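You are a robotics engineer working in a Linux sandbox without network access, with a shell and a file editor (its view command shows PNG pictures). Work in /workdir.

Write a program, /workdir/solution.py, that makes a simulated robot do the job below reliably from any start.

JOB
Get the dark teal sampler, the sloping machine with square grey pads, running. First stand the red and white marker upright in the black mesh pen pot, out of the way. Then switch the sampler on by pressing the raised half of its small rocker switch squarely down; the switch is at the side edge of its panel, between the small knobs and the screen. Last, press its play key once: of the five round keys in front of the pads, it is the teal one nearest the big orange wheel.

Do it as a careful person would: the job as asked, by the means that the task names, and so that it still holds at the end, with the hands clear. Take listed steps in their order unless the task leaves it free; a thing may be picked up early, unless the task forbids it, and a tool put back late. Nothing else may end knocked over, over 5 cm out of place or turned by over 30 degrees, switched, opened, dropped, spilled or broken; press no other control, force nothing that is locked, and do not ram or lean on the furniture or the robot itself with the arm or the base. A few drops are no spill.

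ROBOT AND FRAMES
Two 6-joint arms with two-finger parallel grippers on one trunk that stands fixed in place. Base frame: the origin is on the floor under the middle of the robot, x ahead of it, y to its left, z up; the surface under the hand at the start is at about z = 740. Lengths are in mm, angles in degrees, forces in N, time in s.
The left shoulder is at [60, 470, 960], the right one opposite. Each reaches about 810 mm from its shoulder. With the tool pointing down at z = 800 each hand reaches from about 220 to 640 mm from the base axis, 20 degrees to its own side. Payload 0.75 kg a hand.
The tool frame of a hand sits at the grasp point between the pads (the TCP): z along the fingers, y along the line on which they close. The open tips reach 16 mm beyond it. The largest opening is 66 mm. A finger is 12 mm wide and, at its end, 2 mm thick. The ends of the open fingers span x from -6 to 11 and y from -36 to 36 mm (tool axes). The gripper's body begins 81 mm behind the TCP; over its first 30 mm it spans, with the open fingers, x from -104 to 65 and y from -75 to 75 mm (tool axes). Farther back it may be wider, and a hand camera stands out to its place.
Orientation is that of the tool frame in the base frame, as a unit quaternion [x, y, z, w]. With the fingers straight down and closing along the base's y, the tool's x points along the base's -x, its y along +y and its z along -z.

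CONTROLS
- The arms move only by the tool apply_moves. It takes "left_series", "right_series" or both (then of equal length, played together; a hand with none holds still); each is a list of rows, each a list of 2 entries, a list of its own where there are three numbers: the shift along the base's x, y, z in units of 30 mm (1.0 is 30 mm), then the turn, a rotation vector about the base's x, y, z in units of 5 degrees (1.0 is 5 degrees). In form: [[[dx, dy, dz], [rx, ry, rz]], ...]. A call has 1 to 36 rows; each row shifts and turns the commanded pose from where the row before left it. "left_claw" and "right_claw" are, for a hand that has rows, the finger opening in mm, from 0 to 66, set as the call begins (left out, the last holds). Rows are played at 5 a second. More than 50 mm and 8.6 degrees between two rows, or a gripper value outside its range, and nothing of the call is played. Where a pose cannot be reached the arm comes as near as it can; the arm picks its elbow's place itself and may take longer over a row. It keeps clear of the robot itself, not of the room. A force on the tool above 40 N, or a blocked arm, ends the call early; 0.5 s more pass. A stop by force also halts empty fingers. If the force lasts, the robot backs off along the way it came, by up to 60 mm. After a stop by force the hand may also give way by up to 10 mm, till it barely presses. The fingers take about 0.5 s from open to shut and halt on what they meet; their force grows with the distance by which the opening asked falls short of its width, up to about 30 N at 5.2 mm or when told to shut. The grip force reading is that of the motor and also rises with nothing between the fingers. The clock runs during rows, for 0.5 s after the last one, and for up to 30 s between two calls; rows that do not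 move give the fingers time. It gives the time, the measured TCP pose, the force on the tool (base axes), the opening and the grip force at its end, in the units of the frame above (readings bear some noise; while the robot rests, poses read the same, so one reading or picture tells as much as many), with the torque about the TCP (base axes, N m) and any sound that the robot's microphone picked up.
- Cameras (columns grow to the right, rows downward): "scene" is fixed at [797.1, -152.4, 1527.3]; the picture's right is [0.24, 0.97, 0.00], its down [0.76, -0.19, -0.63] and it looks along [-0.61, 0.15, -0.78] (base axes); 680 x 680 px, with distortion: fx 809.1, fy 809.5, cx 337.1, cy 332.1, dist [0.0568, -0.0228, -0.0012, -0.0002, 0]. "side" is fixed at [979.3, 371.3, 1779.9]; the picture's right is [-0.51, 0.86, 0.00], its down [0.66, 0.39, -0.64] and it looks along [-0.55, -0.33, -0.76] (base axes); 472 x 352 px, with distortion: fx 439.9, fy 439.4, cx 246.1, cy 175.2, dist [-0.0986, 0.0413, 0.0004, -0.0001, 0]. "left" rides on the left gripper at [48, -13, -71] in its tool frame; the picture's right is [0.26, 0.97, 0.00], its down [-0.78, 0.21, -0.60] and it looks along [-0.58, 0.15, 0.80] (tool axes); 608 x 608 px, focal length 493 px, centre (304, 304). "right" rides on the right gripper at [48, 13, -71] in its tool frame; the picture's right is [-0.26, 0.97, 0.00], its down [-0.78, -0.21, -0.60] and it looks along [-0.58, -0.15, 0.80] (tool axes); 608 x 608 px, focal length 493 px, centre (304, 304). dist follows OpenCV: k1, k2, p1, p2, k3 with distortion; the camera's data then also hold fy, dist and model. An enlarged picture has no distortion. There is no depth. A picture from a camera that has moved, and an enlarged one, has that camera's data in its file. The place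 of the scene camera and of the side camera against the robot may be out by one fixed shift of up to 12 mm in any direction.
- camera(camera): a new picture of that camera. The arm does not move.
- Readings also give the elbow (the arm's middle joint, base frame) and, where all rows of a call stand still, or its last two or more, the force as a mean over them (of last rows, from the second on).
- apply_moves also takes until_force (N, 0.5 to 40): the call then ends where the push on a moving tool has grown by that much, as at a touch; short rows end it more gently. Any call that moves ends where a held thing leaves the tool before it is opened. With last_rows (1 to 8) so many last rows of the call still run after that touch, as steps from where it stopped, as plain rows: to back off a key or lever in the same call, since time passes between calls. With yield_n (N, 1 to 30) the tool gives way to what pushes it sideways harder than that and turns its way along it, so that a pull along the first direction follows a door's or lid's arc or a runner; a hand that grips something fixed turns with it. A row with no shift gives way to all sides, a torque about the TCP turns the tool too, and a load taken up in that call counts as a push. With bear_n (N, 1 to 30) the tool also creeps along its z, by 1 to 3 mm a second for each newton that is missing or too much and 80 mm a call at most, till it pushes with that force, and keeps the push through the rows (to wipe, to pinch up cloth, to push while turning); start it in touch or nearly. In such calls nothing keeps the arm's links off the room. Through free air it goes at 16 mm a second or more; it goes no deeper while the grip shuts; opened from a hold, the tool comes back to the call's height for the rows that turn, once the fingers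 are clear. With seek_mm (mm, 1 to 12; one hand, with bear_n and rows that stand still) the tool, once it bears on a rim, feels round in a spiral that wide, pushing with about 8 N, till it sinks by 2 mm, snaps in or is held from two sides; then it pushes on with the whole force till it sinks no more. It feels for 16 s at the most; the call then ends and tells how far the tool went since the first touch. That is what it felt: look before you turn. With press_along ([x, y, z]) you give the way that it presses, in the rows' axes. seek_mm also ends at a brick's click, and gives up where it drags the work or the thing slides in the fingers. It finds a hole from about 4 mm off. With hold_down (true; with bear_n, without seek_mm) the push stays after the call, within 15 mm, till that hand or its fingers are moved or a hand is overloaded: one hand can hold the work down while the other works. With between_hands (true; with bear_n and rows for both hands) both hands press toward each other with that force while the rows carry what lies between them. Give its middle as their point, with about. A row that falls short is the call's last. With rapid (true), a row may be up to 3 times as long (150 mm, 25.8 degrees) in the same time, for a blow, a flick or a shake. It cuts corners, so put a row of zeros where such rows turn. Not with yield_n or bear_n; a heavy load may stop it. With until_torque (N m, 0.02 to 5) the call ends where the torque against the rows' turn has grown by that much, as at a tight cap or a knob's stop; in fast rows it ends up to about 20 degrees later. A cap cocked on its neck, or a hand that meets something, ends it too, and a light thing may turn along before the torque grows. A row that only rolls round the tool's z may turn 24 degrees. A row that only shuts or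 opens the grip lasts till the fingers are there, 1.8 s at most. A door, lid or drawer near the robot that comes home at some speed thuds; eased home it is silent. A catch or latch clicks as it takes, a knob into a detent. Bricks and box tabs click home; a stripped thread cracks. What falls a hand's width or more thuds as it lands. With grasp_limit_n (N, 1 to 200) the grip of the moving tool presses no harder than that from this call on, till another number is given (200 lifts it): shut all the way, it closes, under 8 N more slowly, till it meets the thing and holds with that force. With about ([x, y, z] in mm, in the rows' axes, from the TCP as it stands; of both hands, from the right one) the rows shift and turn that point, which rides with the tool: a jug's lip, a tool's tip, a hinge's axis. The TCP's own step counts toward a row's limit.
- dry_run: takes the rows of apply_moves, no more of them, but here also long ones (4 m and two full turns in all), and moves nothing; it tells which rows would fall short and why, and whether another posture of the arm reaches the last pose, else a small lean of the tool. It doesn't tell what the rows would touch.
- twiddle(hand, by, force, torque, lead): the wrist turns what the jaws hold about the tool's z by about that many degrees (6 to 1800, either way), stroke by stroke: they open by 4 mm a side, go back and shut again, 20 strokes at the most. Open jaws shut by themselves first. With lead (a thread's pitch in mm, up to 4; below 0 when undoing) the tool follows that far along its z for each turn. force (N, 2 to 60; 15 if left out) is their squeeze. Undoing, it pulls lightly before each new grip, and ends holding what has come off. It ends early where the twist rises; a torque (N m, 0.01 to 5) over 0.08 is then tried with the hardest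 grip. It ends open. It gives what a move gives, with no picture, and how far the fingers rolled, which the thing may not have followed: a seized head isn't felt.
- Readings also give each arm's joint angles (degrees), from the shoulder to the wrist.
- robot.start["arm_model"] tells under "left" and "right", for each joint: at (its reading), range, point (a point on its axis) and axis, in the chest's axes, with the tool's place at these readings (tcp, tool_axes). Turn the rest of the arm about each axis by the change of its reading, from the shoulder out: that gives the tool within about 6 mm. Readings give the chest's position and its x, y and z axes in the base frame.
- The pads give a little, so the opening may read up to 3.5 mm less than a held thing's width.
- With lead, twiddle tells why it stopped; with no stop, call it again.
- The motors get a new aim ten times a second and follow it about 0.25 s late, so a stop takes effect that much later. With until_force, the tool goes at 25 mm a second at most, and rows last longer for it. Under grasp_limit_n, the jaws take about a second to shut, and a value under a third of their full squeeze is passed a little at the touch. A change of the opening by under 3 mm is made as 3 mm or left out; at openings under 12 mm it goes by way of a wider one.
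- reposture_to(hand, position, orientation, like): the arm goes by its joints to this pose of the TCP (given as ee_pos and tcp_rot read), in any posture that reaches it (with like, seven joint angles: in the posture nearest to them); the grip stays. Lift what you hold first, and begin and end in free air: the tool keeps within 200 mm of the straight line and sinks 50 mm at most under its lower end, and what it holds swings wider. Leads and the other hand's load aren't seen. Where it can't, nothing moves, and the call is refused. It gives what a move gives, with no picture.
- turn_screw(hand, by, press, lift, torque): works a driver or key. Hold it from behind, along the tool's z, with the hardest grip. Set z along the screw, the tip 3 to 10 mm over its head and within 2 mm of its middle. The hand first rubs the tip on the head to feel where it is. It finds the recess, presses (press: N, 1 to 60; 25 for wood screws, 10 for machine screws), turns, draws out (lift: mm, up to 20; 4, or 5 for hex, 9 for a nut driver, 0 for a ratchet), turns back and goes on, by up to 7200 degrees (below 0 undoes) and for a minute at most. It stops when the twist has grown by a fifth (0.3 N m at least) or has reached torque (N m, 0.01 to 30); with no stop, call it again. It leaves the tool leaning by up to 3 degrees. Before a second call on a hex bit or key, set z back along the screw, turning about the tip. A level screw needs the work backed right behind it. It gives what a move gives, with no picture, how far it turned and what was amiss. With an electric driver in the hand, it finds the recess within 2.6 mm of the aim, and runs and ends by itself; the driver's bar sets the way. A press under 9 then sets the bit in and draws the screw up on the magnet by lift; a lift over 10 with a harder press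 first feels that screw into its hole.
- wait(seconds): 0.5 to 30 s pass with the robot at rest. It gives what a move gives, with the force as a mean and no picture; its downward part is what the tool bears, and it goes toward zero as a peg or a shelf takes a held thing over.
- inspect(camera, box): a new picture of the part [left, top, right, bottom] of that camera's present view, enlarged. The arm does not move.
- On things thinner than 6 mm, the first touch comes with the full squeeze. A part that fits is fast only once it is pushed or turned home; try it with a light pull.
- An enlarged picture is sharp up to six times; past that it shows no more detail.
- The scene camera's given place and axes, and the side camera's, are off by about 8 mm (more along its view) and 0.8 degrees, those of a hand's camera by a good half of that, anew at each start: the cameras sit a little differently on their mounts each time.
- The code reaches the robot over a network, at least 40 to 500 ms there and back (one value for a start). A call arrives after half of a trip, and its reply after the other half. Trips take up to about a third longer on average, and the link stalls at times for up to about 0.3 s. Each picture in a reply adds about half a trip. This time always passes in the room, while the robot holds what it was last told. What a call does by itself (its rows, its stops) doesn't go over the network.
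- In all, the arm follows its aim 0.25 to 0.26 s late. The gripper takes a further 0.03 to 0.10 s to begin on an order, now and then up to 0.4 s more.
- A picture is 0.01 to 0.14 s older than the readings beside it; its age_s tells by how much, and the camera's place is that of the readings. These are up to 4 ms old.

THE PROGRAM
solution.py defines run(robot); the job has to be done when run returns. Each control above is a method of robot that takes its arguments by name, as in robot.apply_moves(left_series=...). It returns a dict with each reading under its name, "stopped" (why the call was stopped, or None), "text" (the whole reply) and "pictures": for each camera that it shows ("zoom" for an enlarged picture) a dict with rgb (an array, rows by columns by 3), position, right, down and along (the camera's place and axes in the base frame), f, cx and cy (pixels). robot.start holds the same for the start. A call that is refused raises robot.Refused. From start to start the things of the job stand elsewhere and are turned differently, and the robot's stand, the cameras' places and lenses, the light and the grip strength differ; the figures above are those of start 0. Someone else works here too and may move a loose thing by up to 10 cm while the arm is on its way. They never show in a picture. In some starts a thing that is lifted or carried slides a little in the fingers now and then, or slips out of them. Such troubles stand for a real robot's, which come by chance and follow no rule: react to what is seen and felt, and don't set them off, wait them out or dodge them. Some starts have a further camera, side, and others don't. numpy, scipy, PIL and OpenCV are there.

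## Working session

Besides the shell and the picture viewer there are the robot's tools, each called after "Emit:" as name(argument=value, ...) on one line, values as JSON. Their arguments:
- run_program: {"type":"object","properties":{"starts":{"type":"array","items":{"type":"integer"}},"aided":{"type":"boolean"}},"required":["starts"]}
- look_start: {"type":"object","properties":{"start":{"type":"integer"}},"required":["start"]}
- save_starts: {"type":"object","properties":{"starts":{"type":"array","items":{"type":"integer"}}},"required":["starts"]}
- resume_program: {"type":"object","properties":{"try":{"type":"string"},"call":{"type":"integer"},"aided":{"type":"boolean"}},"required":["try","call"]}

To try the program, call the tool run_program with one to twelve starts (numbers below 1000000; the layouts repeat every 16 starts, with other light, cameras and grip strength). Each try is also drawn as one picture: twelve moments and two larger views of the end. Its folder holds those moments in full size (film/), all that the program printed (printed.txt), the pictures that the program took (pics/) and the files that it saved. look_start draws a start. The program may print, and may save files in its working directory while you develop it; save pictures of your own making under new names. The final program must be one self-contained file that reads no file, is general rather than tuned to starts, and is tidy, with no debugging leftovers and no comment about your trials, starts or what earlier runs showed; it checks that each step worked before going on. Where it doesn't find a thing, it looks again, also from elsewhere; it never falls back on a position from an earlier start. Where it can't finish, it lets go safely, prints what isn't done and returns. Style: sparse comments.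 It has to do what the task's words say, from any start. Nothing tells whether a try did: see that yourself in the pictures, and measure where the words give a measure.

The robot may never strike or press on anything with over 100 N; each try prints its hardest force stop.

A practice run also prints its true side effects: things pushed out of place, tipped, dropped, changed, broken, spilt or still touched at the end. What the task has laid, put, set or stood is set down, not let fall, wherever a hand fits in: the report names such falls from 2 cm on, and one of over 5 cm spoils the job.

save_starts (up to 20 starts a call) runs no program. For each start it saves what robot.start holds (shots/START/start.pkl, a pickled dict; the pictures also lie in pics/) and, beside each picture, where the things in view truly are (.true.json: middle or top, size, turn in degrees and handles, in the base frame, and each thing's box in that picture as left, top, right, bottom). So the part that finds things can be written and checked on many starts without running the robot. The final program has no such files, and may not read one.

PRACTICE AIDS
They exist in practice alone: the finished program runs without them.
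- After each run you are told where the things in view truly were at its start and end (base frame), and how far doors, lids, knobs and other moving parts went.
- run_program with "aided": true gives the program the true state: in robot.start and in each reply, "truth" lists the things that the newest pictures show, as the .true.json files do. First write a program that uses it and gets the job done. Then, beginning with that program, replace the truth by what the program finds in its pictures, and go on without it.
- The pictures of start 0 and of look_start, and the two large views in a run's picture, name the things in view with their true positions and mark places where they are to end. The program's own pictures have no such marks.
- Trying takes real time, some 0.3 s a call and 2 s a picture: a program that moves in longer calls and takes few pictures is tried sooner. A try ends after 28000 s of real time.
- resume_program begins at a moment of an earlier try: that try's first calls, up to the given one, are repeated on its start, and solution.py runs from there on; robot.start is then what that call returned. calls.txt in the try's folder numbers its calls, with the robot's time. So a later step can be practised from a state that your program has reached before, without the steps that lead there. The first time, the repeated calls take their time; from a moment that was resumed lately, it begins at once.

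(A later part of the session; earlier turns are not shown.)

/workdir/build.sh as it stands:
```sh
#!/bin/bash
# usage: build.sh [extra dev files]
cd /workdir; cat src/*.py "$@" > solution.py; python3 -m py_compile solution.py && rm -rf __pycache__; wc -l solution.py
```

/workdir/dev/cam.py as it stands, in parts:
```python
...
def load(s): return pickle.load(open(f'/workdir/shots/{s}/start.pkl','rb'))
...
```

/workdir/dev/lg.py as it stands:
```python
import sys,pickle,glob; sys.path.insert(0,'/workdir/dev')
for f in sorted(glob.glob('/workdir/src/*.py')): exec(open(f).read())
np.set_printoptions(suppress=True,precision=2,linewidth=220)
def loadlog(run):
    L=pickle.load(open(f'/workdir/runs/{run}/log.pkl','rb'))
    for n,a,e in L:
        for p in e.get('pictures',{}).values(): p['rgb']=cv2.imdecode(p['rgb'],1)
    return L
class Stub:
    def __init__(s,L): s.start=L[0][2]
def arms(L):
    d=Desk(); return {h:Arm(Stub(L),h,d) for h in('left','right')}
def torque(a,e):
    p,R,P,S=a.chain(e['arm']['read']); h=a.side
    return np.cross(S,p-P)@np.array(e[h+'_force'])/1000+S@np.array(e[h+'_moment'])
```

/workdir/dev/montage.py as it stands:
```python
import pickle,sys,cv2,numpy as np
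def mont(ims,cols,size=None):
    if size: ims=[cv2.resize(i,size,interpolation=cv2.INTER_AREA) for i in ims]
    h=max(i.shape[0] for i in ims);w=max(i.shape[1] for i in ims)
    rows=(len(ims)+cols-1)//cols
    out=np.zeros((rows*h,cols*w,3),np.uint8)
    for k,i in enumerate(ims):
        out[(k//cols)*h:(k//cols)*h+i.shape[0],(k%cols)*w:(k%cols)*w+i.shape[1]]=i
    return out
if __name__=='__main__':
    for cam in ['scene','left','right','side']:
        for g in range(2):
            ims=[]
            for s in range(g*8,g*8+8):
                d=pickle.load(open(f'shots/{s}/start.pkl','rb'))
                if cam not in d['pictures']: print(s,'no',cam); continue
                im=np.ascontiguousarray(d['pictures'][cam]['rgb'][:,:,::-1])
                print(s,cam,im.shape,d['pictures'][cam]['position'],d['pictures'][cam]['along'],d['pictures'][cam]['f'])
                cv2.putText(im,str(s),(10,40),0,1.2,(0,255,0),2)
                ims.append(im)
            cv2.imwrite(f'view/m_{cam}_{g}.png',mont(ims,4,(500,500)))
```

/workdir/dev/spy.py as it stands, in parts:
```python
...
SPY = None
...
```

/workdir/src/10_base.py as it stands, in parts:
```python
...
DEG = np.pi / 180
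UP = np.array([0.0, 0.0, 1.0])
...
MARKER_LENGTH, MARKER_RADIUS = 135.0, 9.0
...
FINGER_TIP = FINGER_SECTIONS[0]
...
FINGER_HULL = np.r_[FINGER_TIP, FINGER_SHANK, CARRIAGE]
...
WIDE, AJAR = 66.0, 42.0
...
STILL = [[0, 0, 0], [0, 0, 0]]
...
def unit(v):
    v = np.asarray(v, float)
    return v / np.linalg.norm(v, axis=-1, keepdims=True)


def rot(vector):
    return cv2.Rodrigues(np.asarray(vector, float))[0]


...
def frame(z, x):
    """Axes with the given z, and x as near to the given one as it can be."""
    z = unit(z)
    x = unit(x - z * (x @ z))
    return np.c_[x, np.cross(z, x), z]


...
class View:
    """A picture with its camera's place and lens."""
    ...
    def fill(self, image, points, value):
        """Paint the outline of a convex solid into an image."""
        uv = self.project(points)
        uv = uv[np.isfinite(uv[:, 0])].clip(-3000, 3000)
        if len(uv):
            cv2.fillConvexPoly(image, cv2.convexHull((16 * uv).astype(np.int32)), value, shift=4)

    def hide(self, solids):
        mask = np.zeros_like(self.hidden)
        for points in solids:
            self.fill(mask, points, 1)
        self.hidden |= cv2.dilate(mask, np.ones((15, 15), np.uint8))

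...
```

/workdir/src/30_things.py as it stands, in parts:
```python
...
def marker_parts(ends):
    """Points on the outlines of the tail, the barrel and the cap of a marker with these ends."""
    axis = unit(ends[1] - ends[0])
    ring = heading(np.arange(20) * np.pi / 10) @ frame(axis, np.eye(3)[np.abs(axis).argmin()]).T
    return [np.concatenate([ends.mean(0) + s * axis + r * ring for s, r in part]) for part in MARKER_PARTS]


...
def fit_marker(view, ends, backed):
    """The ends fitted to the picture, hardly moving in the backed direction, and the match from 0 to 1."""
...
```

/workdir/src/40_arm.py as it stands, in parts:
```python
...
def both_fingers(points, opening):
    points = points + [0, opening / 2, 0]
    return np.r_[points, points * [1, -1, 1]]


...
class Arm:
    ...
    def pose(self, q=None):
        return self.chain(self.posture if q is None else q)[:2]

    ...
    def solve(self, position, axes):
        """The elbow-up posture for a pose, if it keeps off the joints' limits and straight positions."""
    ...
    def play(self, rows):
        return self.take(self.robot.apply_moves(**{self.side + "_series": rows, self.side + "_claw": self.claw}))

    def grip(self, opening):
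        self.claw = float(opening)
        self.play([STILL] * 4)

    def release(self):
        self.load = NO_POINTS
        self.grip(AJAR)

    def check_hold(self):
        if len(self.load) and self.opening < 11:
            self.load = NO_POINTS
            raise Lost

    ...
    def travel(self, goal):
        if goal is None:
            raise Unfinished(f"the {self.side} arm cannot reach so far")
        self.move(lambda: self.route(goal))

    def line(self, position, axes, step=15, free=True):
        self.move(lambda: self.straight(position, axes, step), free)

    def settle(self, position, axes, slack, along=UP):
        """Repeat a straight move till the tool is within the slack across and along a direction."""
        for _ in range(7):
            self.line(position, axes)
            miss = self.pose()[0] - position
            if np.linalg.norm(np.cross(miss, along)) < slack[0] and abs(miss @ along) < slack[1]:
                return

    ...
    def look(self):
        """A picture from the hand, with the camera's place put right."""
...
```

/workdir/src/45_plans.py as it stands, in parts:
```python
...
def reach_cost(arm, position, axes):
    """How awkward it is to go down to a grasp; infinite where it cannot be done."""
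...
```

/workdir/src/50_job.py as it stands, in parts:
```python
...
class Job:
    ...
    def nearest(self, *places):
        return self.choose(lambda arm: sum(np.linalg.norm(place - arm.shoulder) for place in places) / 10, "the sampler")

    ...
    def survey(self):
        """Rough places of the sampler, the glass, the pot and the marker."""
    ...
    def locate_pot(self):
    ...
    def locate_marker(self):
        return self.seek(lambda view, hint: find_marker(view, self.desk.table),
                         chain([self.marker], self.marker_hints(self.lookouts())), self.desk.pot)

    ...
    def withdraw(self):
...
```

View /workdir/view/a.png

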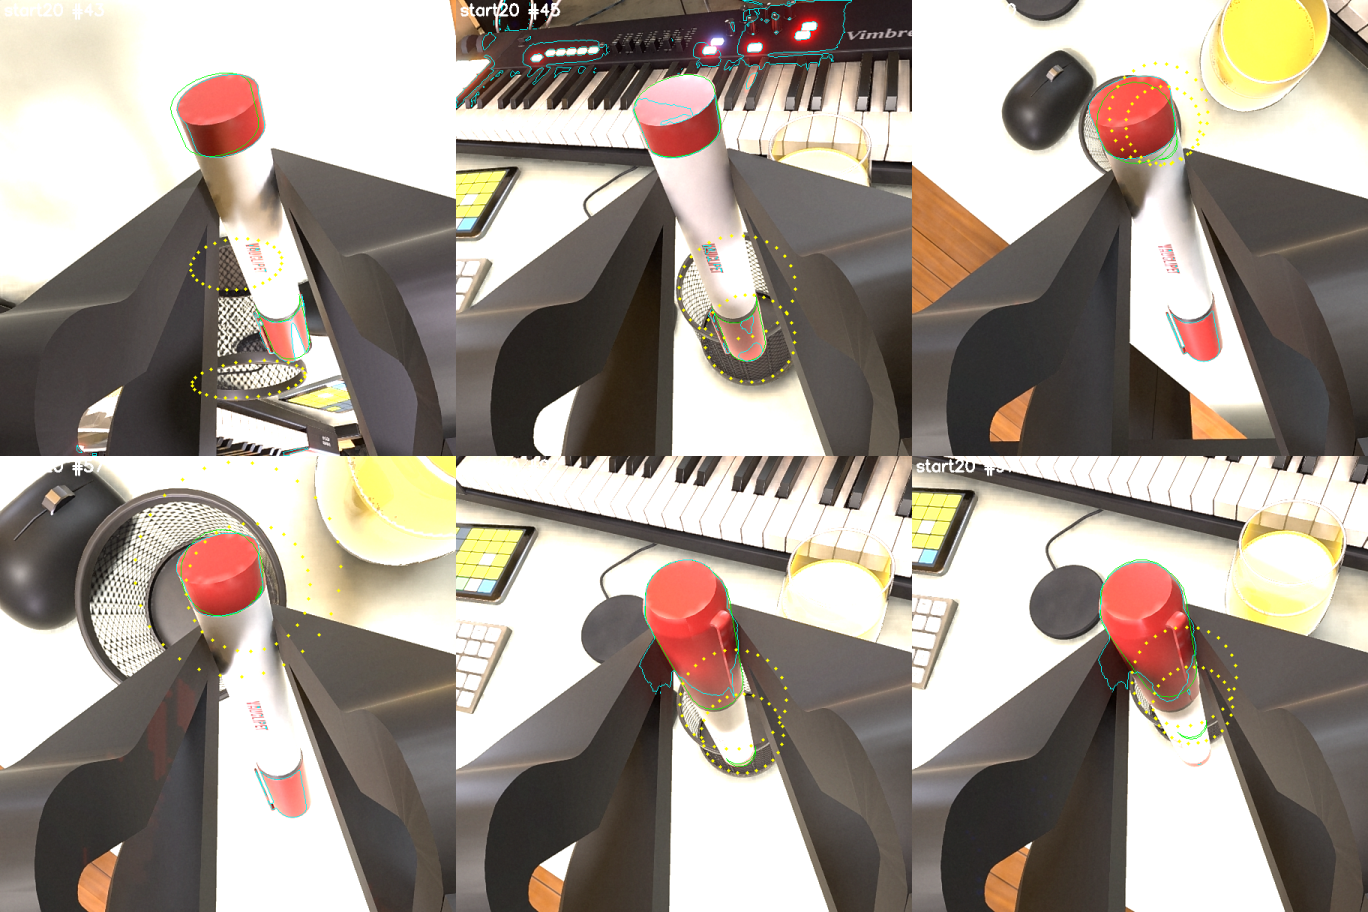

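```bash
cd /workdir && cat > dev/lift.py <<'EOF'


def one_grasp(ends, top, from_end, slant, above=1):
    tips = both_fingers(FINGER_TIP, 2 * MARKER_RADIUS) - [3, 0, 0]
    down = unit((ends[1 - top] - ends[top]) * [1, 1, 0])
    for lean in (0, 7, -7, 14, -14):
        axes = rot(down * lean * DEG) @ frame(np.sin(slant * DEG) * down - np.cos(slant * DEG) * UP, -down)
        depth = (MARKER_RADIUS - above + (tips @ axes[2]).min()) / axes[2, 2]
        yield ends[top] + from_end * down - axes @ [3, 0, depth], axes


def run(robot):
    job = Job(robot)
    job.survey(); job.locate_pot()
    def mk():
        t = [t for t in SPY.truth if t['name'] == 'marker pen']
        return t and '%d/%d' % (t[0]['tilt'], t[0]['centre'][2])
    for var in VARIANTS:
        ends = job.locate_marker(); job.marker = ends.mean(0)
        arm = job.nearest(job.marker, job.desk.pot)
        ok = [(p, a) for p, a in one_grasp(ends, *var) if reach_cost(arm, p, a) < 60]
        if not ok:
            print(var, 'out of reach'); continue
        position, axes = ok[0]
        arm.claw = AJAR
        arm.travel(arm.solve(position - 60 * axes[:, 2], axes))
        for back in (22, 0):
            seen, match = fit_marker(arm.look(), ends, UP)
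            k = np.linalg.norm(ends - position, axis=1).argmin()
            position, ends = position + (seen - ends)[k] * [1, 1, 0], seen
            if back: arm.settle(position - back * axes[:, 2], axes, (2.5, 4), axes[:, 2])
        if match < 0.7:
            print(var, 'moved'); arm.line(position - 60 * axes[:, 2], axes); continue
        arm.line(position, axes, 8, free=False)
        arm.grip(0)
        at, turned = arm.pose()
        o = ['op %.1f gf %.0f dz %.1f' % (arm.opening, SPY.last[arm.side + '_grip_force'], at[2] - position[2])]
        arm.load = np.linspace(*(ends - at) @ turned, 8)
        try:
            arm.line(at + 55 * UP, turned, free=False); arm.look(); o.append(mk())
            for _ in range(3):
                arm.play([STILL] * 10); arm.check_hold(); o.append(mk())
            arm.line(at + 15 * UP, turned, 8, free=False); o.append(mk())
            arm.line(at, turned, 4, free=False)
        except Lost:
            o.append('LOST')
        arm.release()
        arm.line(position - 60 * axes[:, 2], axes, free=False)
        print(var, *o)
    job.withdraw()


VARIANTS = [(0, 24, 28), (0, 24, 14), (0, 24, 0), (0, 38, 28), (0, 24, 28, -1.5), (1, 24, 14), (0, 38, 14), (0, 24, 28), (0, 24, 14), (0, 24, 21)]
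EOF
./build.sh dev/lift.py dev/spy.py; for r in 023_start11 023_start13 027_start11; do grep -h -A3 -B3 "LOST check" runs/$r/notes.txt | grep -o "^#[0-9]* t=[0-9]* [A-Za-z_]* \| m \[.*/[-0-9]* p" | tr '\n' ' '; grep -h -A8 "LOST check" runs/$r/notes.txt | grep find_marker | head -1; echo; done
```

```text
1387 solution.py
#42 t=96 line  #43 t=96 MARK   m [325. 118. 749.]/-151 p #45 t=100 reply  #45 t=100 LOST  #46 t=102 anchor  #47 t=104 travel  #48 t=104 find_marker   m [321. 118. 748.]/-145 p #48 t=104 find_marker [312.6 109.5 748.6] m [321. 118. 748.]/-145 p [398. 262. 789.]/-150

#28 t=72 line  #29 t=72 MARK   m [351.  47. 749.]/-10 p #31 t=77 reply  #31 t=77 LOST  #32 t=78 anchor  #33 t=83 travel  #34 t=83 find_marker   m [348.  45. 749.]/-9 p #34 t=83 find_marker [340.3  45.3 747.6] m [348.  45. 749.]/-9 p [411. 141. 789.]/76

#45 t=105 line  #46 t=105 MARK   m [325. 118. 749.]/-151 p #48 t=109 reply  #48 t=109 LOST  #49 t=110 anchor  #50 t=113 travel  #51 t=113 find_marker   m [298. 111. 749.]/-147 p #51 t=113 find_marker [289.9 102.1 748.2] m [298. 111. 749.]/-147 p [398. 262. 789.]/-150
```

Emit:
run_program(starts=[15,31], aided=true)

```text
start 15: the program ran to its end; ended at 384 s after 179 calls; force stops 1, the hardest at 40 N; side effects: none; picture: runs/030_start15/film.png
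truly, at the start (base frame, mm): marker pen middle [360.0, 39.0, 749.0], turned 45.0 degrees; pen pot top [317.0, 171.0, 744.0], turned 175.0 degrees; sampler power switch middle [618.0, -33.0, 822.0], turned to -12.0 degrees (shut -12.0, open 12.0); sampler play key middle [564.0, -246.0, 807.0], slid to -0.0 (shut 0.0, open 2.0); pen pot middle [317.0, 171.0, 789.0], turned 175.0 degrees; drinking glass middle [516.0, 186.0, 799.0], turned -90.0 degrees; computer mouse scroll wheel middle [392.0, 321.0, 767.0], turned to -0.0 degrees (shut 0.0, open 360.0); computer mouse middle [365.0, 319.0, 761.0], turned -92.0 degrees; sampler tempo wheel middle [514.0, -100.0, 814.0], turned to 90.0 degrees (shut 0.0, open 270.0); sampler record gain knob middle [563.0, -58.0, 823.0], turned to 135.0 degrees (shut 0.0, open 270.0); sampler bar key middle [516.0, -146.0, 806.0], slid to -0.0 (shut 0.0, open 2.0); sampler step key middle [525.0, -166.0, 806.0], slid to -0.0 (shut 0.0, open 2.0); sampler tap key middle [535.0, -185.0, 806.0], slid to -0.0 (shut 0.0, open 2.0); midi keyboard high g key middle [631.0, 143.0, 794.0], turned to -0.0 degrees (shut 0.0, open 3.0); midi keyboard high a key middle [631.0, 119.0, 794.0], turned to -0.0 degrees (shut 0.0, open 3.0); midi keyboard high d key middle [626.0, 213.0, 794.0], turned to -0.0 degrees (shut 0.0, open 3.0)
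truly, at the end (base frame, mm): marker pen middle [291.0, 55.0, 750.0], turned 46.0 degrees; pen pot top [317.0, 171.0, 744.0], turned 175.0 degrees; sampler power switch middle [618.0, -33.0, 822.0], turned to -12.0 degrees (shut -12.0, open 12.0); sampler play key middle [564.0, -246.0, 807.0], slid to -0.0 (shut 0.0, open 2.0); computer mouse scroll wheel middle [392.0, 321.0, 767.0], turned to -0.0 degrees (shut 0.0, open 360.0); computer mouse middle [365.0, 319.0, 761.0], turned -92.0 degrees; computer keyboard enter key middle [356.0, 554.0, 750.0], slid to -0.0 (shut 0.0, open 2.0); charging pad middle [462.0, 400.0, 745.0], turned -90.0 degrees; pen pot middle [317.0, 171.0, 789.0], turned 175.0 degrees; computer keyboard middle [333.0, 670.0, 746.0], turned -79.0 degrees; computer keyboard space key middle [289.0, 672.0, 747.0], slid to -0.0 (shut 0.0, open 2.0); sampler record key middle [598.0, -318.0, 807.0], slid to -0.0 (shut 0.0, open 2.0); sampler save key middle [614.0, -355.0, 807.0], slid to -0.0 (shut 0.0, open 2.0); sampler stop key middle [581.0, -282.0, 807.0], slid to -0.0 (shut 0.0, open 2.0); midi keyboard tenor a key middle [631.0, 448.0, 794.0], turned to -0.0 degrees (shut 0.0, open 3.0); midi keyboard middle d key middle [626.0, 378.0, 794.0], turned to -0.0 degrees (shut 0.0, open 3.0)
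truly, parts that move: sampler power switch turns from -12 (shut) to 12 (open) degrees: -12 at the start, -12 to -12 on the way, -12 at the end; sampler play key slides from 0 (shut) to 2 (open) mm: -0 at the start, -0 to -0 on the way, -0 at the end; computer mouse scroll wheel turns from 0 (shut) to 360 (open) degrees: -0 at the start, -0 to -0 on the way, -0 at the end; sampler tempo wheel turns from 0 (shut) to 270 (open) degrees: 90 at the start, 90 to 90 on the way, 90 at the end; sampler record gain knob turns from 0 (shut) to 270 (open) degrees: 135 at the start, 135 to 135 on the way, 135 at the end; sampler bar key slides from 0 (shut) to 2 (open) mm: -0 at the start, -0 to -0 on the way, -0 at the end; sampler step key slides from 0 (shut) to 2 (open) mm: -0 at the start, -0 to -0 on the way, -0 at the end; sampler tap key slides from 0 (shut) to 2 (open) mm: -0 at the start, -0 to -0 on the way, -0 at the end
(0, 24, 28) op 15.8 gf 20 dz 0.4 1/803 1/805 0/806 0/807 1/765
(0, 24, 14) moved
(0, 24, 0) op 15.8 gf 20 dz -0.2 2/805 2/806 2/807 1/808 2/763
(0, 38, 28) op 15.7 gf 20 dz 0.6 3/809 3/811 3/812 3/813 2/764
(0, 24, 28, -1.5) op 15.7 gf 20 dz 2.5 3/802 3/804 3/805 4/806 3/764
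(1, 24, 14) op 17.9 gf 20 dz 0.4 9/800 10/801 10/802 10/803 10/764
(0, 38, 14) op 15.8 gf 20 dz 0.3 18/803 18/805 18/806 19/807 18/763
(0, 24, 28) op 15.8 gf 20 dz 0.2 30/806 30/808 30/809 30/810 29/762
(0, 24, 14) op 15.8 gf 21 dz 0.2 33/804 33/806 33/807 33/808 34/765
lost in check_hold
(0, 24, 21) op 15.8 gf 20 dz 0.3 LOST
calls 180 pics 46 cpu 10

start 31: the program ran to its end; ended at 366 s after 176 calls; force stops 0; side effects: none; picture: runs/030_start31/film.png
truly, at the start (base frame, mm): marker pen middle [360.0, 39.0, 749.0], turned 45.0 degrees; pen pot top [317.0, 171.0, 744.0], turned 175.0 degrees; sampler power switch middle [618.0, -33.0, 822.0], turned to -12.0 degrees (shut -12.0, open 12.0); sampler play key middle [564.0, -246.0, 807.0], slid to -0.0 (shut 0.0, open 2.0); pen pot middle [317.0, 171.0, 789.0], turned 175.0 degrees; sampler tempo wheel middle [514.0, -100.0, 814.0], turned to 90.0 degrees (shut 0.0, open 270.0); sampler bar key middle [516.0, -146.0, 806.0], slid to -0.0 (shut 0.0, open 2.0); sampler step key middle [525.0, -166.0, 806.0], slid to -0.0 (shut 0.0, open 2.0); sampler loop key middle [540.0, -135.0, 808.0], slid to -0.0 (shut 0.0, open 2.0); drinking glass middle [516.0, 186.0, 799.0], turned -90.0 degrees; sampler tap key middle [535.0, -185.0, 806.0], slid to -0.0 (shut 0.0, open 2.0); sampler song key middle [549.0, -155.0, 808.0], slid to -0.0 (shut 0.0, open 2.0); sampler undo key middle [544.0, -205.0, 806.0], slid to -0.0 (shut 0.0, open 2.0); sampler record gain knob middle [563.0, -58.0, 823.0], turned to 135.0 degrees (shut 0.0, open 270.0); sampler trim key middle [558.0, -175.0, 808.0], slid to -0.0 (shut 0.0, open 2.0); sampler volume knob middle [579.0, -92.0, 823.0], turned to 135.0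 degrees (shut 0.0, open 270.0)
truly, at the end (base frame, mm): marker pen middle [368.0, 40.0, 749.0], turned 45.0 degrees; pen pot top [317.0, 171.0, 744.0], turned 175.0 degrees; sampler power switch middle [618.0, -33.0, 822.0], turned to -12.0 degrees (shut -12.0, open 12.0); sampler play key middle [564.0, -246.0, 807.0], slid to -0.0 (shut 0.0, open 2.0); computer mouse scroll wheel middle [392.0, 321.0, 767.0], turned to -0.0 degrees (shut 0.0, open 360.0); computer keyboard up key middle [337.0, 539.0, 748.0], slid to -0.0 (shut 0.0, open 2.0); computer keyboard right key middle [316.0, 535.0, 747.0], slid to -0.0 (shut 0.0, open 2.0); computer mouse middle [365.0, 319.0, 761.0], turned -92.0 degrees; computer keyboard close bracket key middle [378.0, 547.0, 751.0], slid to -0.0 (shut 0.0, open 2.0); computer keyboard enter key middle [356.0, 554.0, 750.0], slid to -0.0 (shut 0.0, open 2.0); computer keyboard slash key middle [333.0, 560.0, 748.0], slid to -0.0 (shut 0.0, open 2.0); computer keyboard down key middle [312.0, 556.0, 747.0], slid to -0.0 (shut 0.0, open 2.0); computer keyboard delete key middle [399.0, 551.0, 753.0], slid to -0.0 (shut 0.0, open 2.0); computer keyboard open bracket key middle [374.0, 568.0, 751.0], slid to -0.0 (shut 0.0, open 2.0); computer keyboard minus key middle [395.0, 572.0, 753.0], slid to -0.0 (shut 0.0, open 2.0); computer keyboard full stop key middle [329.0, 581.0, 748.0], slid to -0.0 (shut 0.0, open 2.0)
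truly, parts that move: sampler power switch turns from -12 (shut) to 12 (open) degrees: -12 at the start, -12 to -12 on the way, -12 at the end; sampler play key slides from 0 (shut) to 2 (open) mm: -0 at the start, -0 to -0 on the way, -0 at the end; sampler tempo wheel turns from 0 (shut) to 270 (open) degrees: 90 at the start, 90 to 90 on the way, 90 at the end; sampler bar key slides from 0 (shut) to 2 (open) mm: -0 at the start, -0 to -0 on the way, -0 at the end; sampler step key slides from 0 (shut) to 2 (open) mm: -0 at the start, -0 to -0 on the way, -0 at the end; sampler loop key slides from 0 (shut) to 2 (open) mm: -0 at the start, -0 to -0 on the way, -0 at the end; sampler tap key slides from 0 (shut) to 2 (open) mm: -0 at the start, -0 to -0 on the way, -0 at the end; sampler song key slides from 0 (shut) to 2 (open) mm: -0 at the start, -0 to -0 on the way, -0 at the end
(0, 24, 28) op 15.7 gf 32 dz 0.3 1/809 1/810 1/811 1/812 2/764
(0, 24, 14) op 15.4 gf 32 dz 0.5 0/806 0/808 1/809 1/810 0/765
(0, 24, 0) op 15.7 gf 32 dz -0.1 1/804 1/806 1/807 0/808 1/762
(0, 38, 28) op 15.7 gf 32 dz 0.9 1/805 1/807 1/808 1/809 2/762
(0, 24, 28, -1.5) op 15.7 gf 32 dz 3.0 1/806 1/807 1/808 1/809 1/763
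(1, 24, 14) out of reach
(0, 38, 14) op 15.4 gf 32 dz 0.3 1/804 1/805 1/807 1/808 0/761
(0, 24, 28) op 15.7 gf 32 dz 0.5 2/806 2/807 2/808 1/809 2/761
(0, 24, 14) op 15.7 gf 32 dz 0.3 2/805 2/807 2/808 2/809 2/764
(0, 24, 21) op 15.4 gf 32 dz 0.4 1/804 1/806 1/807 2/808 1/764
calls 177 pics 45 cpu 10
```

```bash
cd /workdir/dev && cat > held.py <<'EOF'
# collects pictures of the held marker
from lg import *
import os
out=[]
for d in sorted(glob.glob('/workdir/runs/02[2-9]*')+glob.glob('/workdir/runs/03[1-9]*')):
    run=os.path.basename(d)
    if not os.path.exists(d+'/log.pkl'): continue
    L=loadlog(run); first=None; off=None
    for i,(n,a,e) in enumerate(L):
        s=e.get('snap')
        if not s or 'load' not in s: continue
        if not len(s['load']): first=None; continue
        if first is None: first=s['load'][[0,-1]]; k=0
        T={t['name']:t for t in e.get('truth',[]) if 'centre' in t}
        out.append(dict(run=run,i=i+1,k=k,pic=e['pictures'][s['side']],snap=s,first=first,true=T.get('marker pen'),pot=T.get('pen pot'))); k+=1
pickle.dump(out,open('/workdir/dev/held.pkl','wb')); print(len(out))
EOF
python3 held.py; cat > held2.py <<'EOF'
from lg import *
from montage import mont
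H=pickle.load(open('/workdir/dev/held.pkl','rb'))
def view_of(h):
    s=h['snap']; v=View(h['pic']); v.position,v.axes=s['pos'],s['axes']; p,R=s['pose']
    v.hide(np.split(p+both_fingers(FINGER_HULL,s['opening'])@R.T,2)); return v,p,R
def soft(v):
    r,g,b=v.colour.transpose(2,0,1)+6
    return (r-g-np.maximum(g-b,0)*1.0-np.maximum(b-g,0)*0.5)/r
if __name__=='__main__':
    ims=[]
    for h in H:
        if h['k']!=1: continue
        v,p,R=view_of(h)
        im=v.rgb.astype(np.uint8)[60:560,180:440,::-1]
        c=cv2.applyColorMap((soft(v).clip(0,0.6)/0.6*255).astype(np.uint8),cv2.COLORMAP_JET)[60:560,180:440]
        x=np.hstack([im,c]).copy(); cv2.putText(x,h['run'][1:]+' %d'%h['i'],(3,20),0,0.7,(0,255,0),2)
        ims.append(cv2.resize(x,None,fx=0.55,fy=0.55,interpolation=cv2.INTER_AREA))
    print(len(ims)); cv2.imwrite('/workdir/view/a.png',mont(ims[:20],5))
EOF
python3 held2.py
```

```text
74
23
```

View /workdir/view/a.png

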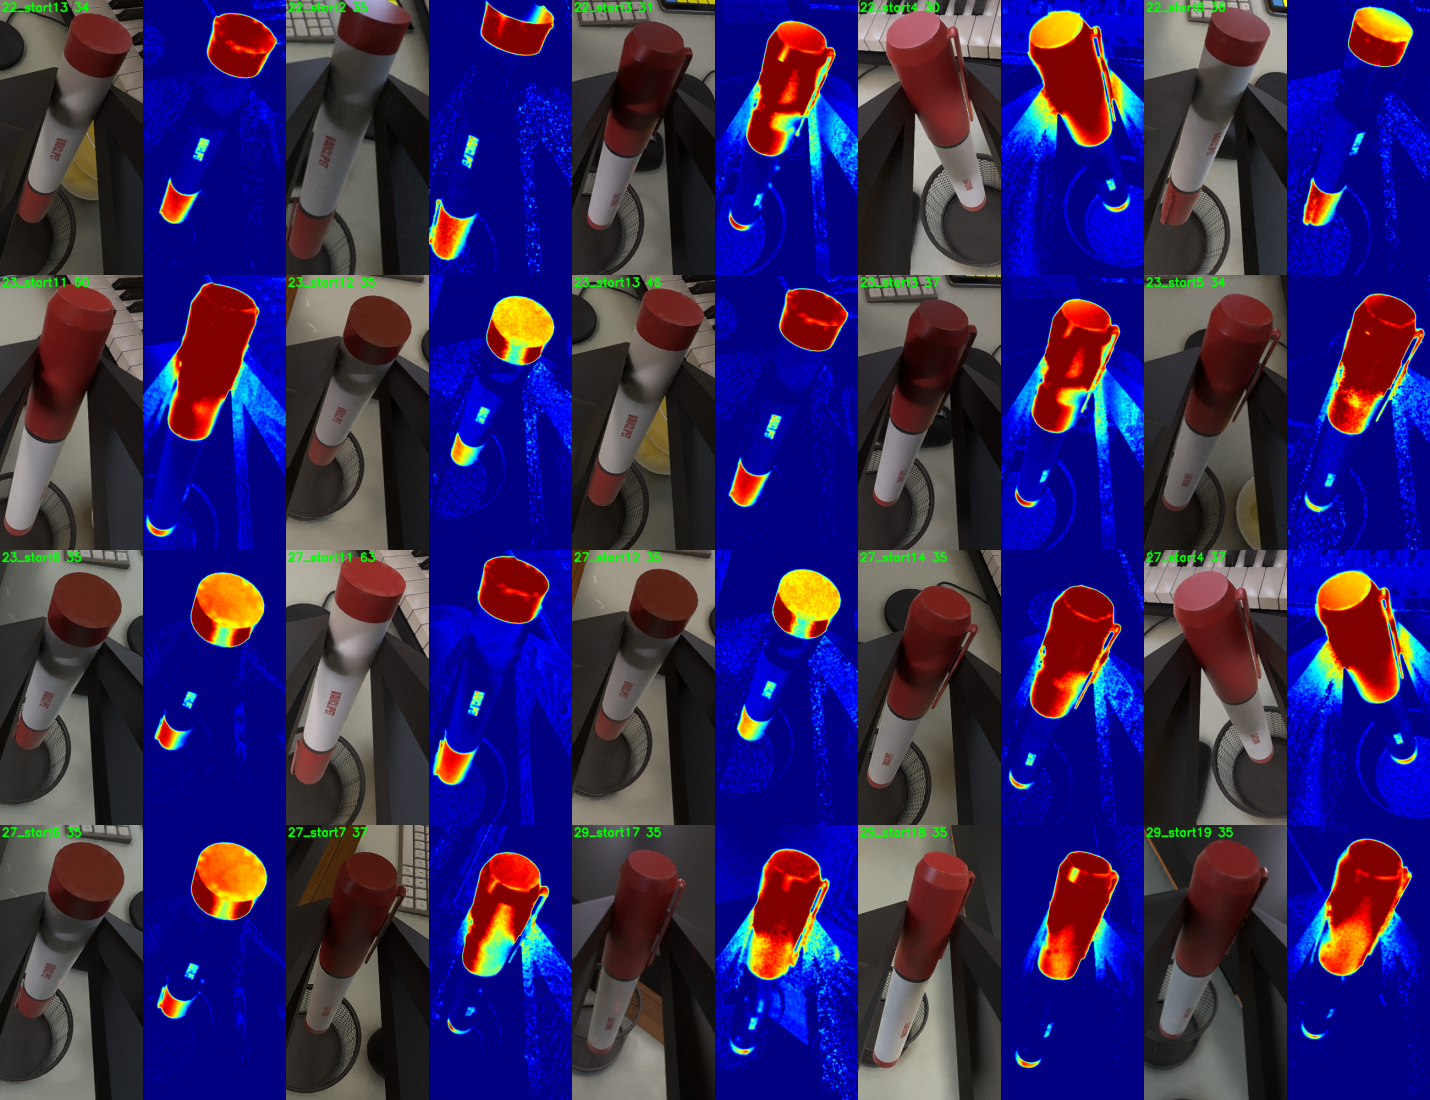

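```bash
cd /workdir/dev && cat > held3.py <<'EOF'
from held2 import *
import time
TH=float(sys.argv[1]) if len(sys.argv)>1 else 0.22
def red(self):
    r, g, b = self.colour.transpose(2, 0, 1) + 6
    return np.clip(0.5 + ((r - g - np.maximum(g - b, (b - g) / 2)) / r - TH) / 0.16, 0, 1)
def draw(view, ends, values):
    image = np.zeros(view.tone.shape, np.float32)
    order = 1 if (view.position - ends.mean(0)) @ (ends[1] - ends[0]) > 0 else -1
    for points, value in list(zip(marker_parts(ends), (values[0], 0, values[1])))[::order]:
        view.fill(image, points, value)
    return image
def fit(view, ends, backed, guesses=()):
    axis = unit(ends[1] - ends[0])
    ways = np.array([axis, unit(np.cross(backed, axis)), backed])
    moves = np.array([np.outer(share, ways[i]) for share, i in
                      (((1, 1), 0), ((1, 0), 1), ((0, 1), 1), ((1, 0), 2), ((0, 1), 2))])
    evidence = ((2 * red(view) - 1) * (1 - view.hidden)).astype(np.float32)
    weights = [0.5 / max((draw(view, ends, part) * (1 - view.hidden)).sum(), 300) for part in ((1, 0), (0, 1))]
    def moved(x):
        new = ends + np.tensordot(x, moves, 1)
        return new.mean(0) + np.outer([-0.5, 0.5], MARKER_LENGTH * unit(new[1] - new[0]))
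    def match(x):
        return np.vdot(draw(view, moved(x), weights), evidence)
    def cost(x):
        return 0.03 * np.log1p((x / [6, 6, 6, 1.5, 1.5]) ** 2).sum() - match(x)
    x = min([np.linalg.lstsq(moves.reshape(5, -1).T, (g - ends).ravel(), rcond=None)[0] for g in [ends, *guesses]], key=cost)
    for size in (3, 1.5):
        simplex = x + size * np.r_[np.zeros((1, 5)), np.diag([1, 1, 1, 0.4, 0.4])]
        x = minimize(cost, x, method="Nelder-Mead", options=dict(initial_simplex=simplex, xatol=0.2, fatol=0.002)).x
    return moved(x), match(x)
pads=np.array([3,0,8])
def hold(v,p,R,held):
    axis=unit(held[1]-held[0])
    G=[p+(pads+(held+s*axis-pads)@rot([0,-a*DEG,0]))@R.T for a in range(-21,52,3) for s in (-8,-4,0,4,8)]
    e,m=fit(v,p+held@R.T,R[:,1],G); return (e-p)@R,m
if __name__=='__main__':
  rng=np.random.default_rng(0); D=[];E=[]
  for h in H:
    v,p,R=view_of(h); first=h['first']; k=np.linalg.norm(first,axis=1).argmax(); t=time.time()
    e,m=hold(v,p,R,first); t=time.time()-t; o=[]
    for a,s in ((8,4),(-10,-5),(-22,0)):
        g=pads+(first+s*unit(first[1]-first[0])-pads)@rot([0,-a*DEG,0])
        e2,m2=hold(v,p,R,g); o.append('%.0f/%.2f'%(np.linalg.norm(e2[k]-e[k]),m2)); E.append(np.linalg.norm(e2[k]-e[k]))
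    D.append(np.linalg.norm(e[k]-first[k]))
    print(h['run'][1:].ljust(11),h['i'],'tail' if k else 'cap ','%.2f'%m,'foot',(e[k]-first[k]).round(),'top',(e[1-k]-first[1-k]).round(),*o,'%.1fs'%t)
  print(np.percentile(D,[50,90,100]),np.percentile(E,[50,90,100]))
EOF
python3 held3.py
```

```text
Traceback (most recent call last):
  File "/workdir/dev/held3.py", line 41, in <module>
    e,m=hold(v,p,R,first); t=time.time()-t; o=[]
        ~~~~^^^^^^^^^^^^^
  File "/workdir/dev/held3.py", line 36, in hold
    e,m=fit(v,p+held@R.T,R[:,1],G); return (e-p)@R,m
        ~~~^^^^^^^^^^^^^^^^^^^^^^^
  File "/workdir/dev/held3.py", line 27, in fit
    x = min([np.linalg.lstsq(moves.reshape(5, -1).T, (g - ends).ravel(), rcond=None)[0] for g in [ends, *guesses]], key=cost)
  File "/workdir/dev/held3.py", line 26, in cost
    return 0.03 * np.log1p((x / [6, 6, 6, 1.5, 1.5]) ** 2).sum() - match(x)
                                                                   ~~~~~^^^
  File "/workdir/dev/held3.py", line 24, in match
    return np.vdot(draw(view, moved(x), weights), evidence)
                   ~~~~^^^^^^^^^^^^^^^^^^^^^^^^^
  File "/workdir/dev/held3.py", line 11, in draw
    view.fill(image, points, value)
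    ~~~~~~~~~^^^^^^^^^^^^^^^^^^^^^^
  File "<string>", line 148, in fill
cv2.error: OpenCV(4.12.0) :-1: error: (-5:Bad argument) in function 'fillConvexPoly'
> Overload resolution failed:
>  - Scalar value for argument 'color' is not numeric
>  - Scalar value for argument 'color' is not numeric
```

```bash
cd /workdir/dev && sed -i 's/view.fill(image, points, value)/view.fill(image, points, float(value))/' held3.py && python3 held3.py
```

```text
22_start13  32 tail 0.49 foot [-1. -0.  1.] top [-1. -1.  0.] 14/0.52 17/0.52 12/0.77 0.1s
22_start13  34 tail 0.51 foot [-0.  0.  1.] top [-1. -1. -1.] 14/0.56 18/0.56 1/0.85 0.1s
22_start13  37 tail 0.50 foot [-0.  0.  1.] top [-1. -1. -1.] 14/0.55 18/0.53 1/0.82 0.1s
22_start2   33 tail 1.19 foot [ 0.  2. -0.] top [ 0.  0. -0.] 1/1.80 2/0.79 2/0.96 0.1s
22_start2   35 tail 0.41 foot [-0. -0. -0.] top [-0.  1. -0.] 4/0.53 2/0.34 59/0.45 0.1s
22_start2   38 tail 0.77 foot [-0.  1. -0.] top [-0.  1.  0.] 0/1.25 3/0.40 5/0.50 0.1s
22_start3   29 cap  0.44 foot [-2.  1. -2.] top [-1. -1.  1.] 16/0.39 16/0.47 48/0.37 0.1s
22_start3   31 cap  0.43 foot [-1. -0. -1.] top [-1. -1. -1.] 16/0.40 17/0.47 50/0.38 0.1s
22_start3   34 cap  0.45 foot [-2.  1. -2.] top [-1. -1.  0.] 17/0.39 17/0.48 49/0.39 0.1s
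22_start4   28 cap  0.94 foot [-2.  0.  0.] top [-1. -1.  2.] 4/0.92 5/0.83 4/0.57 0.1s
22_start4   30 cap  0.90 foot [ 2. -0. -1.] top [ 2. -1. -1.] 1/0.89 8/0.78 5/0.57 0.1s
22_start4   33 cap  0.98 foot [ 2. -0. -1.] top [ 2. -1. -1.] 4/0.92 7/0.83 5/0.60 0.1s
22_start8   33 tail 0.49 foot [-0.  0.  1.] top [-0. -1.  0.] 14/0.48 17/0.55 9/0.82 0.1s
22_start8   36 tail 0.51 foot [0. 0. 0.] top [-0. -1. -1.] 14/0.49 16/0.56 6/0.84 0.1s
22_start8   39 tail 0.45 foot [-0.  0.  0.] top [-0. -1. -0.] 15/0.42 18/0.50 34/0.67 0.1s
23_start11  57 cap  0.78 foot [ 1. -0.  0.] top [ 0. -0. -3.] 1/0.89 4/0.64 4/0.87 0.1s
23_start11  60 cap  0.90 foot [ 0. -0. -0.] top [ 0. -0.  0.] 2/0.98 1/0.79 4/1.05 0.1s
23_start11  63 cap  0.98 foot [ 0.  0. -0.] top [ 0. -1.  0.] 3/1.10 0/0.85 5/1.16 0.1s
23_start12  32 tail 0.48 foot [ 0. -0. -0.] top [-0.  0. -1.] 15/0.60 19/0.43 42/0.54 0.1s
23_start12  35 tail 0.47 foot [-1.  0.  0.] top [-1.  1. -0.] 16/0.58 19/0.42 42/0.52 0.1s
23_start12  38 tail 0.48 foot [ 0. -0. -0.] top [-0.  0. -1.] 16/0.60 19/0.44 42/0.55 0.1s
23_start13  43 tail 0.50 foot [-1.  0.  0.] top [-1. -2.  0.] 15/0.53 17/0.53 24/0.75 0.1s
23_start13  46 tail 0.50 foot [-1. -0.  0.] top [-1. -2. -0.] 15/0.53 17/0.54 30/0.75 0.1s
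23_start13  49 tail 0.47 foot [-2. -0.  1.] top [-2. -2. -0.] 15/0.51 18/0.50 35/0.68 0.1s
23_start3   33 cap  0.46 foot [-0.  0. -1.] top [-0. -1. -1.] 15/0.41 18/0.45 48/0.37 0.1s
23_start3   37 cap  0.43 foot [-1. -1.  0.] top [-1. -0.  0.] 13/0.41 18/0.47 50/0.37 0.1s
23_start3   40 cap  0.46 foot [-0.  0. -1.] top [-0. -1. -1.] 14/0.40 2/0.50 50/0.38 0.1s
23_start5   31 cap  0.48 foot [-1. -0. -0.] top [-0. -1.  2.] 15/0.38 19/0.59 42/0.47 0.1s
23_start5   34 cap  0.47 foot [-0. -0.  0.] top [ 0. -2.  1.] 15/0.38 19/0.56 42/0.43 0.1s
23_start5   37 cap  0.47 foot [-1.  0.  0.] top [-0. -1.  2.] 15/0.38 20/0.58 42/0.45 0.1s
23_start6   32 tail 0.47 foot [-1.  0.  1.] top [-1. -0.  0.] 15/0.58 19/0.42 23/0.57 0.1s
23_start6   35 tail 0.48 foot [-1. -0.  0.] top [-1. -0.  0.] 15/0.58 19/0.42 25/0.57 0.1s
23_start6   38 tail 0.44 foot [-2.  0.  0.] top [-2. -1.  0.] 16/0.54 19/0.40 27/0.53 0.1s
27_start11  60 tail 1.05 foot [-0.  1. -0.] top [-0.  0.  0.] 0/1.61 1/0.81 1/0.95 0.1s
27_start11  63 tail 0.89 foot [ 0. -0.  1.] top [-0.  1.  0.] 0/1.31 0/0.77 0/0.94 0.1s
27_start11  66 tail 0.91 foot [2. 1. 7.] top [-1.  0. -1.] 0/1.35 0/0.76 1/0.92 0.1s
27_start12  32 tail 0.47 foot [-0. -0. -0.] top [-0.  1. -0.] 16/0.59 18/0.43 41/0.54 0.1s
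27_start12  35 tail 0.46 foot [-0. -0.  0.] top [-0.  1.  0.] 15/0.59 19/0.41 41/0.53 0.1s
27_start12  38 tail 0.48 foot [-0. -0.  0.] top [-0.  1. -0.] 15/0.61 19/0.44 41/0.55 0.1s
27_start14  32 cap  0.47 foot [-1. -0.  0.] top [-1.  0. -1.] 15/0.41 19/0.51 45/0.39 0.1s
27_start14  35 cap  0.47 foot [-1. -0.  0.] top [-1.  0. -1.] 15/0.42 19/0.52 45/0.40 0.1s
27_start14  38 cap  0.47 foot [-1.  0. -0.] top [-1.  0. -0.] 15/0.41 19/0.52 44/0.40 0.1s
27_start4   33 cap  0.92 foot [-0. -0. -1.] top [-1. -1. -1.] 4/0.91 3/0.84 6/0.56 0.1s
27_start4   37 cap  0.85 foot [ 1. -1. -1.] top [ 0. -1. -2.] 2/0.83 2/0.76 7/0.53 0.1s
27_start4   41 cap  0.84 foot [ 0. -1. -1.] top [-0. -1. -2.] 2/0.81 3/0.77 7/0.53 0.1s
27_start4   44 cap  0.93 foot [ 1. -1. -1.] top [ 0. -2. -2.] 1/0.88 3/0.80 7/0.57 0.1s
27_start6   32 tail 0.47 foot [-1. -0.  1.] top [-1. -0.  1.] 12/0.56 18/0.43 22/0.59 0.1s
27_start6   35 tail 0.48 foot [-1. -0.  1.] top [-1. -1.  0.] 14/0.58 19/0.44 19/0.61 0.1s
27_start6   38 tail 0.48 foot [-1.  0. -0.] top [-1. -1. -1.] 13/0.58 19/0.45 19/0.63 0.1s
27_start7   34 cap  0.44 foot [-0. -0. -1.] top [-0. -1. -1.] 12/0.40 18/0.46 29/0.32 0.1s
27_start7   37 cap  0.45 foot [ 0. -1.  1.] top [ 0. -1.  1.] 13/0.41 20/0.45 63/0.30 0.1s
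27_start7   40 cap  0.47 foot [1. 0. 1.] top [ 1. -1. -1.] 13/0.43 20/0.46 63/0.32 0.1s
29_start15  54 tail 0.47 foot [-1.  0.  1.] top [-1. -1.  0.] 16/0.61 19/0.39 43/0.48 0.1s
29_start17  33 cap  0.80 foot [-0.  1. -0.] top [-0. -0.  0.] 2/0.77 3/0.82 52/0.41 0.1s
29_start17  35 cap  0.72 foot [ 1.  1. -1.] top [ 1. -0. -0.] 2/0.70 1/0.77 52/0.44 0.1s
29_start17  42 cap  0.80 foot [ 1.  1. -0.] top [ 0.  0. -1.] 2/0.78 1/0.84 52/0.43 0.1s
29_start18  33 cap  0.45 foot [-0. -0.  0.] top [-0. -0. -1.] 15/0.39 19/0.51 42/0.43 0.1s
29_start18  35 cap  0.49 foot [-0. -0. -0.] top [-0. -0. -1.] 15/0.43 18/0.55 41/0.47 0.1s
29_start18  42 cap  0.48 foot [-0. -0. -0.] top [-0. -0. -0.] 15/0.42 18/0.55 41/0.46 0.1s
29_start19  33 cap  0.39 foot [ 0. -0.  0.] top [-0. -0. -1.] 15/0.35 20/0.43 50/0.33 0.1s
29_start19  35 cap  0.48 foot [-1.  0.  0.] top [-1. -0. -1.] 15/0.43 19/0.52 50/0.41 0.1s
29_start19  40 cap  0.49 foot [ 0. -0.  0.] top [ 0. -0. -0.] 14/0.44 19/0.54 41/0.43 0.1s
29_start19  47 cap  0.49 foot [0. 0. 0.] top [ 0. -0. -0.] 15/0.44 19/0.53 42/0.43 0.1s
29_start20  43 tail 0.95 foot [-1. -1. -0.] top [-1.  1.  1.] 2/1.30 0/0.82 1/0.95 0.1s
29_start20  45 tail 0.74 foot [-1.  0. -1.] top [-1.  1.  0.] 0/0.90 0/0.70 0/0.88 0.1s
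29_start20  50 tail 0.98 foot [-1. -0.  0.] top [-1.  1.  1.] 0/1.27 1/0.85 0/0.99 0.1s
29_start20  57 tail 0.95 foot [-1.  0.  0.] top [-1.  1.  0.] 0/1.23 0/0.82 0/0.97 0.1s
29_start20  90 cap  0.65 foot [-1. -1. -0.] top [-0.  1.  1.] 3/0.67 3/0.66 37/0.36 0.1s
29_start20  92 cap  0.56 foot [-2. -1. -0.] top [-0.  1.  2.] 2/0.58 1/0.56 74/0.23 0.1s
29_start20  97 cap  0.44 foot [-2. -0.  1.] top [-1.  0.  3.] 35/0.44 4/0.45 74/0.22 0.1s
29_start20  104 cap  0.69 foot [-4. -0.  1.] top [-2.  0.  5.] 3/0.69 3/0.68 4/0.52 0.1s
29_start24  32 tail 0.49 foot [ 0. -0. -0.] top [ 0.  1. -1.] 15/0.48 18/0.54 12/0.77 0.1s
29_start24  34 tail 0.54 foot [ 2.  0. -0.] top [ 1.  0. -3.] 15/0.53 18/0.59 6/0.85 0.1s
29_start24  41 tail 0.53 foot [ 1.  0. -0.] top [ 1.  0. -3.] 15/0.53 18/0.57 7/0.84 0.1s
[1.   1.97 7.22] [15.16 42.12 74.18]
```

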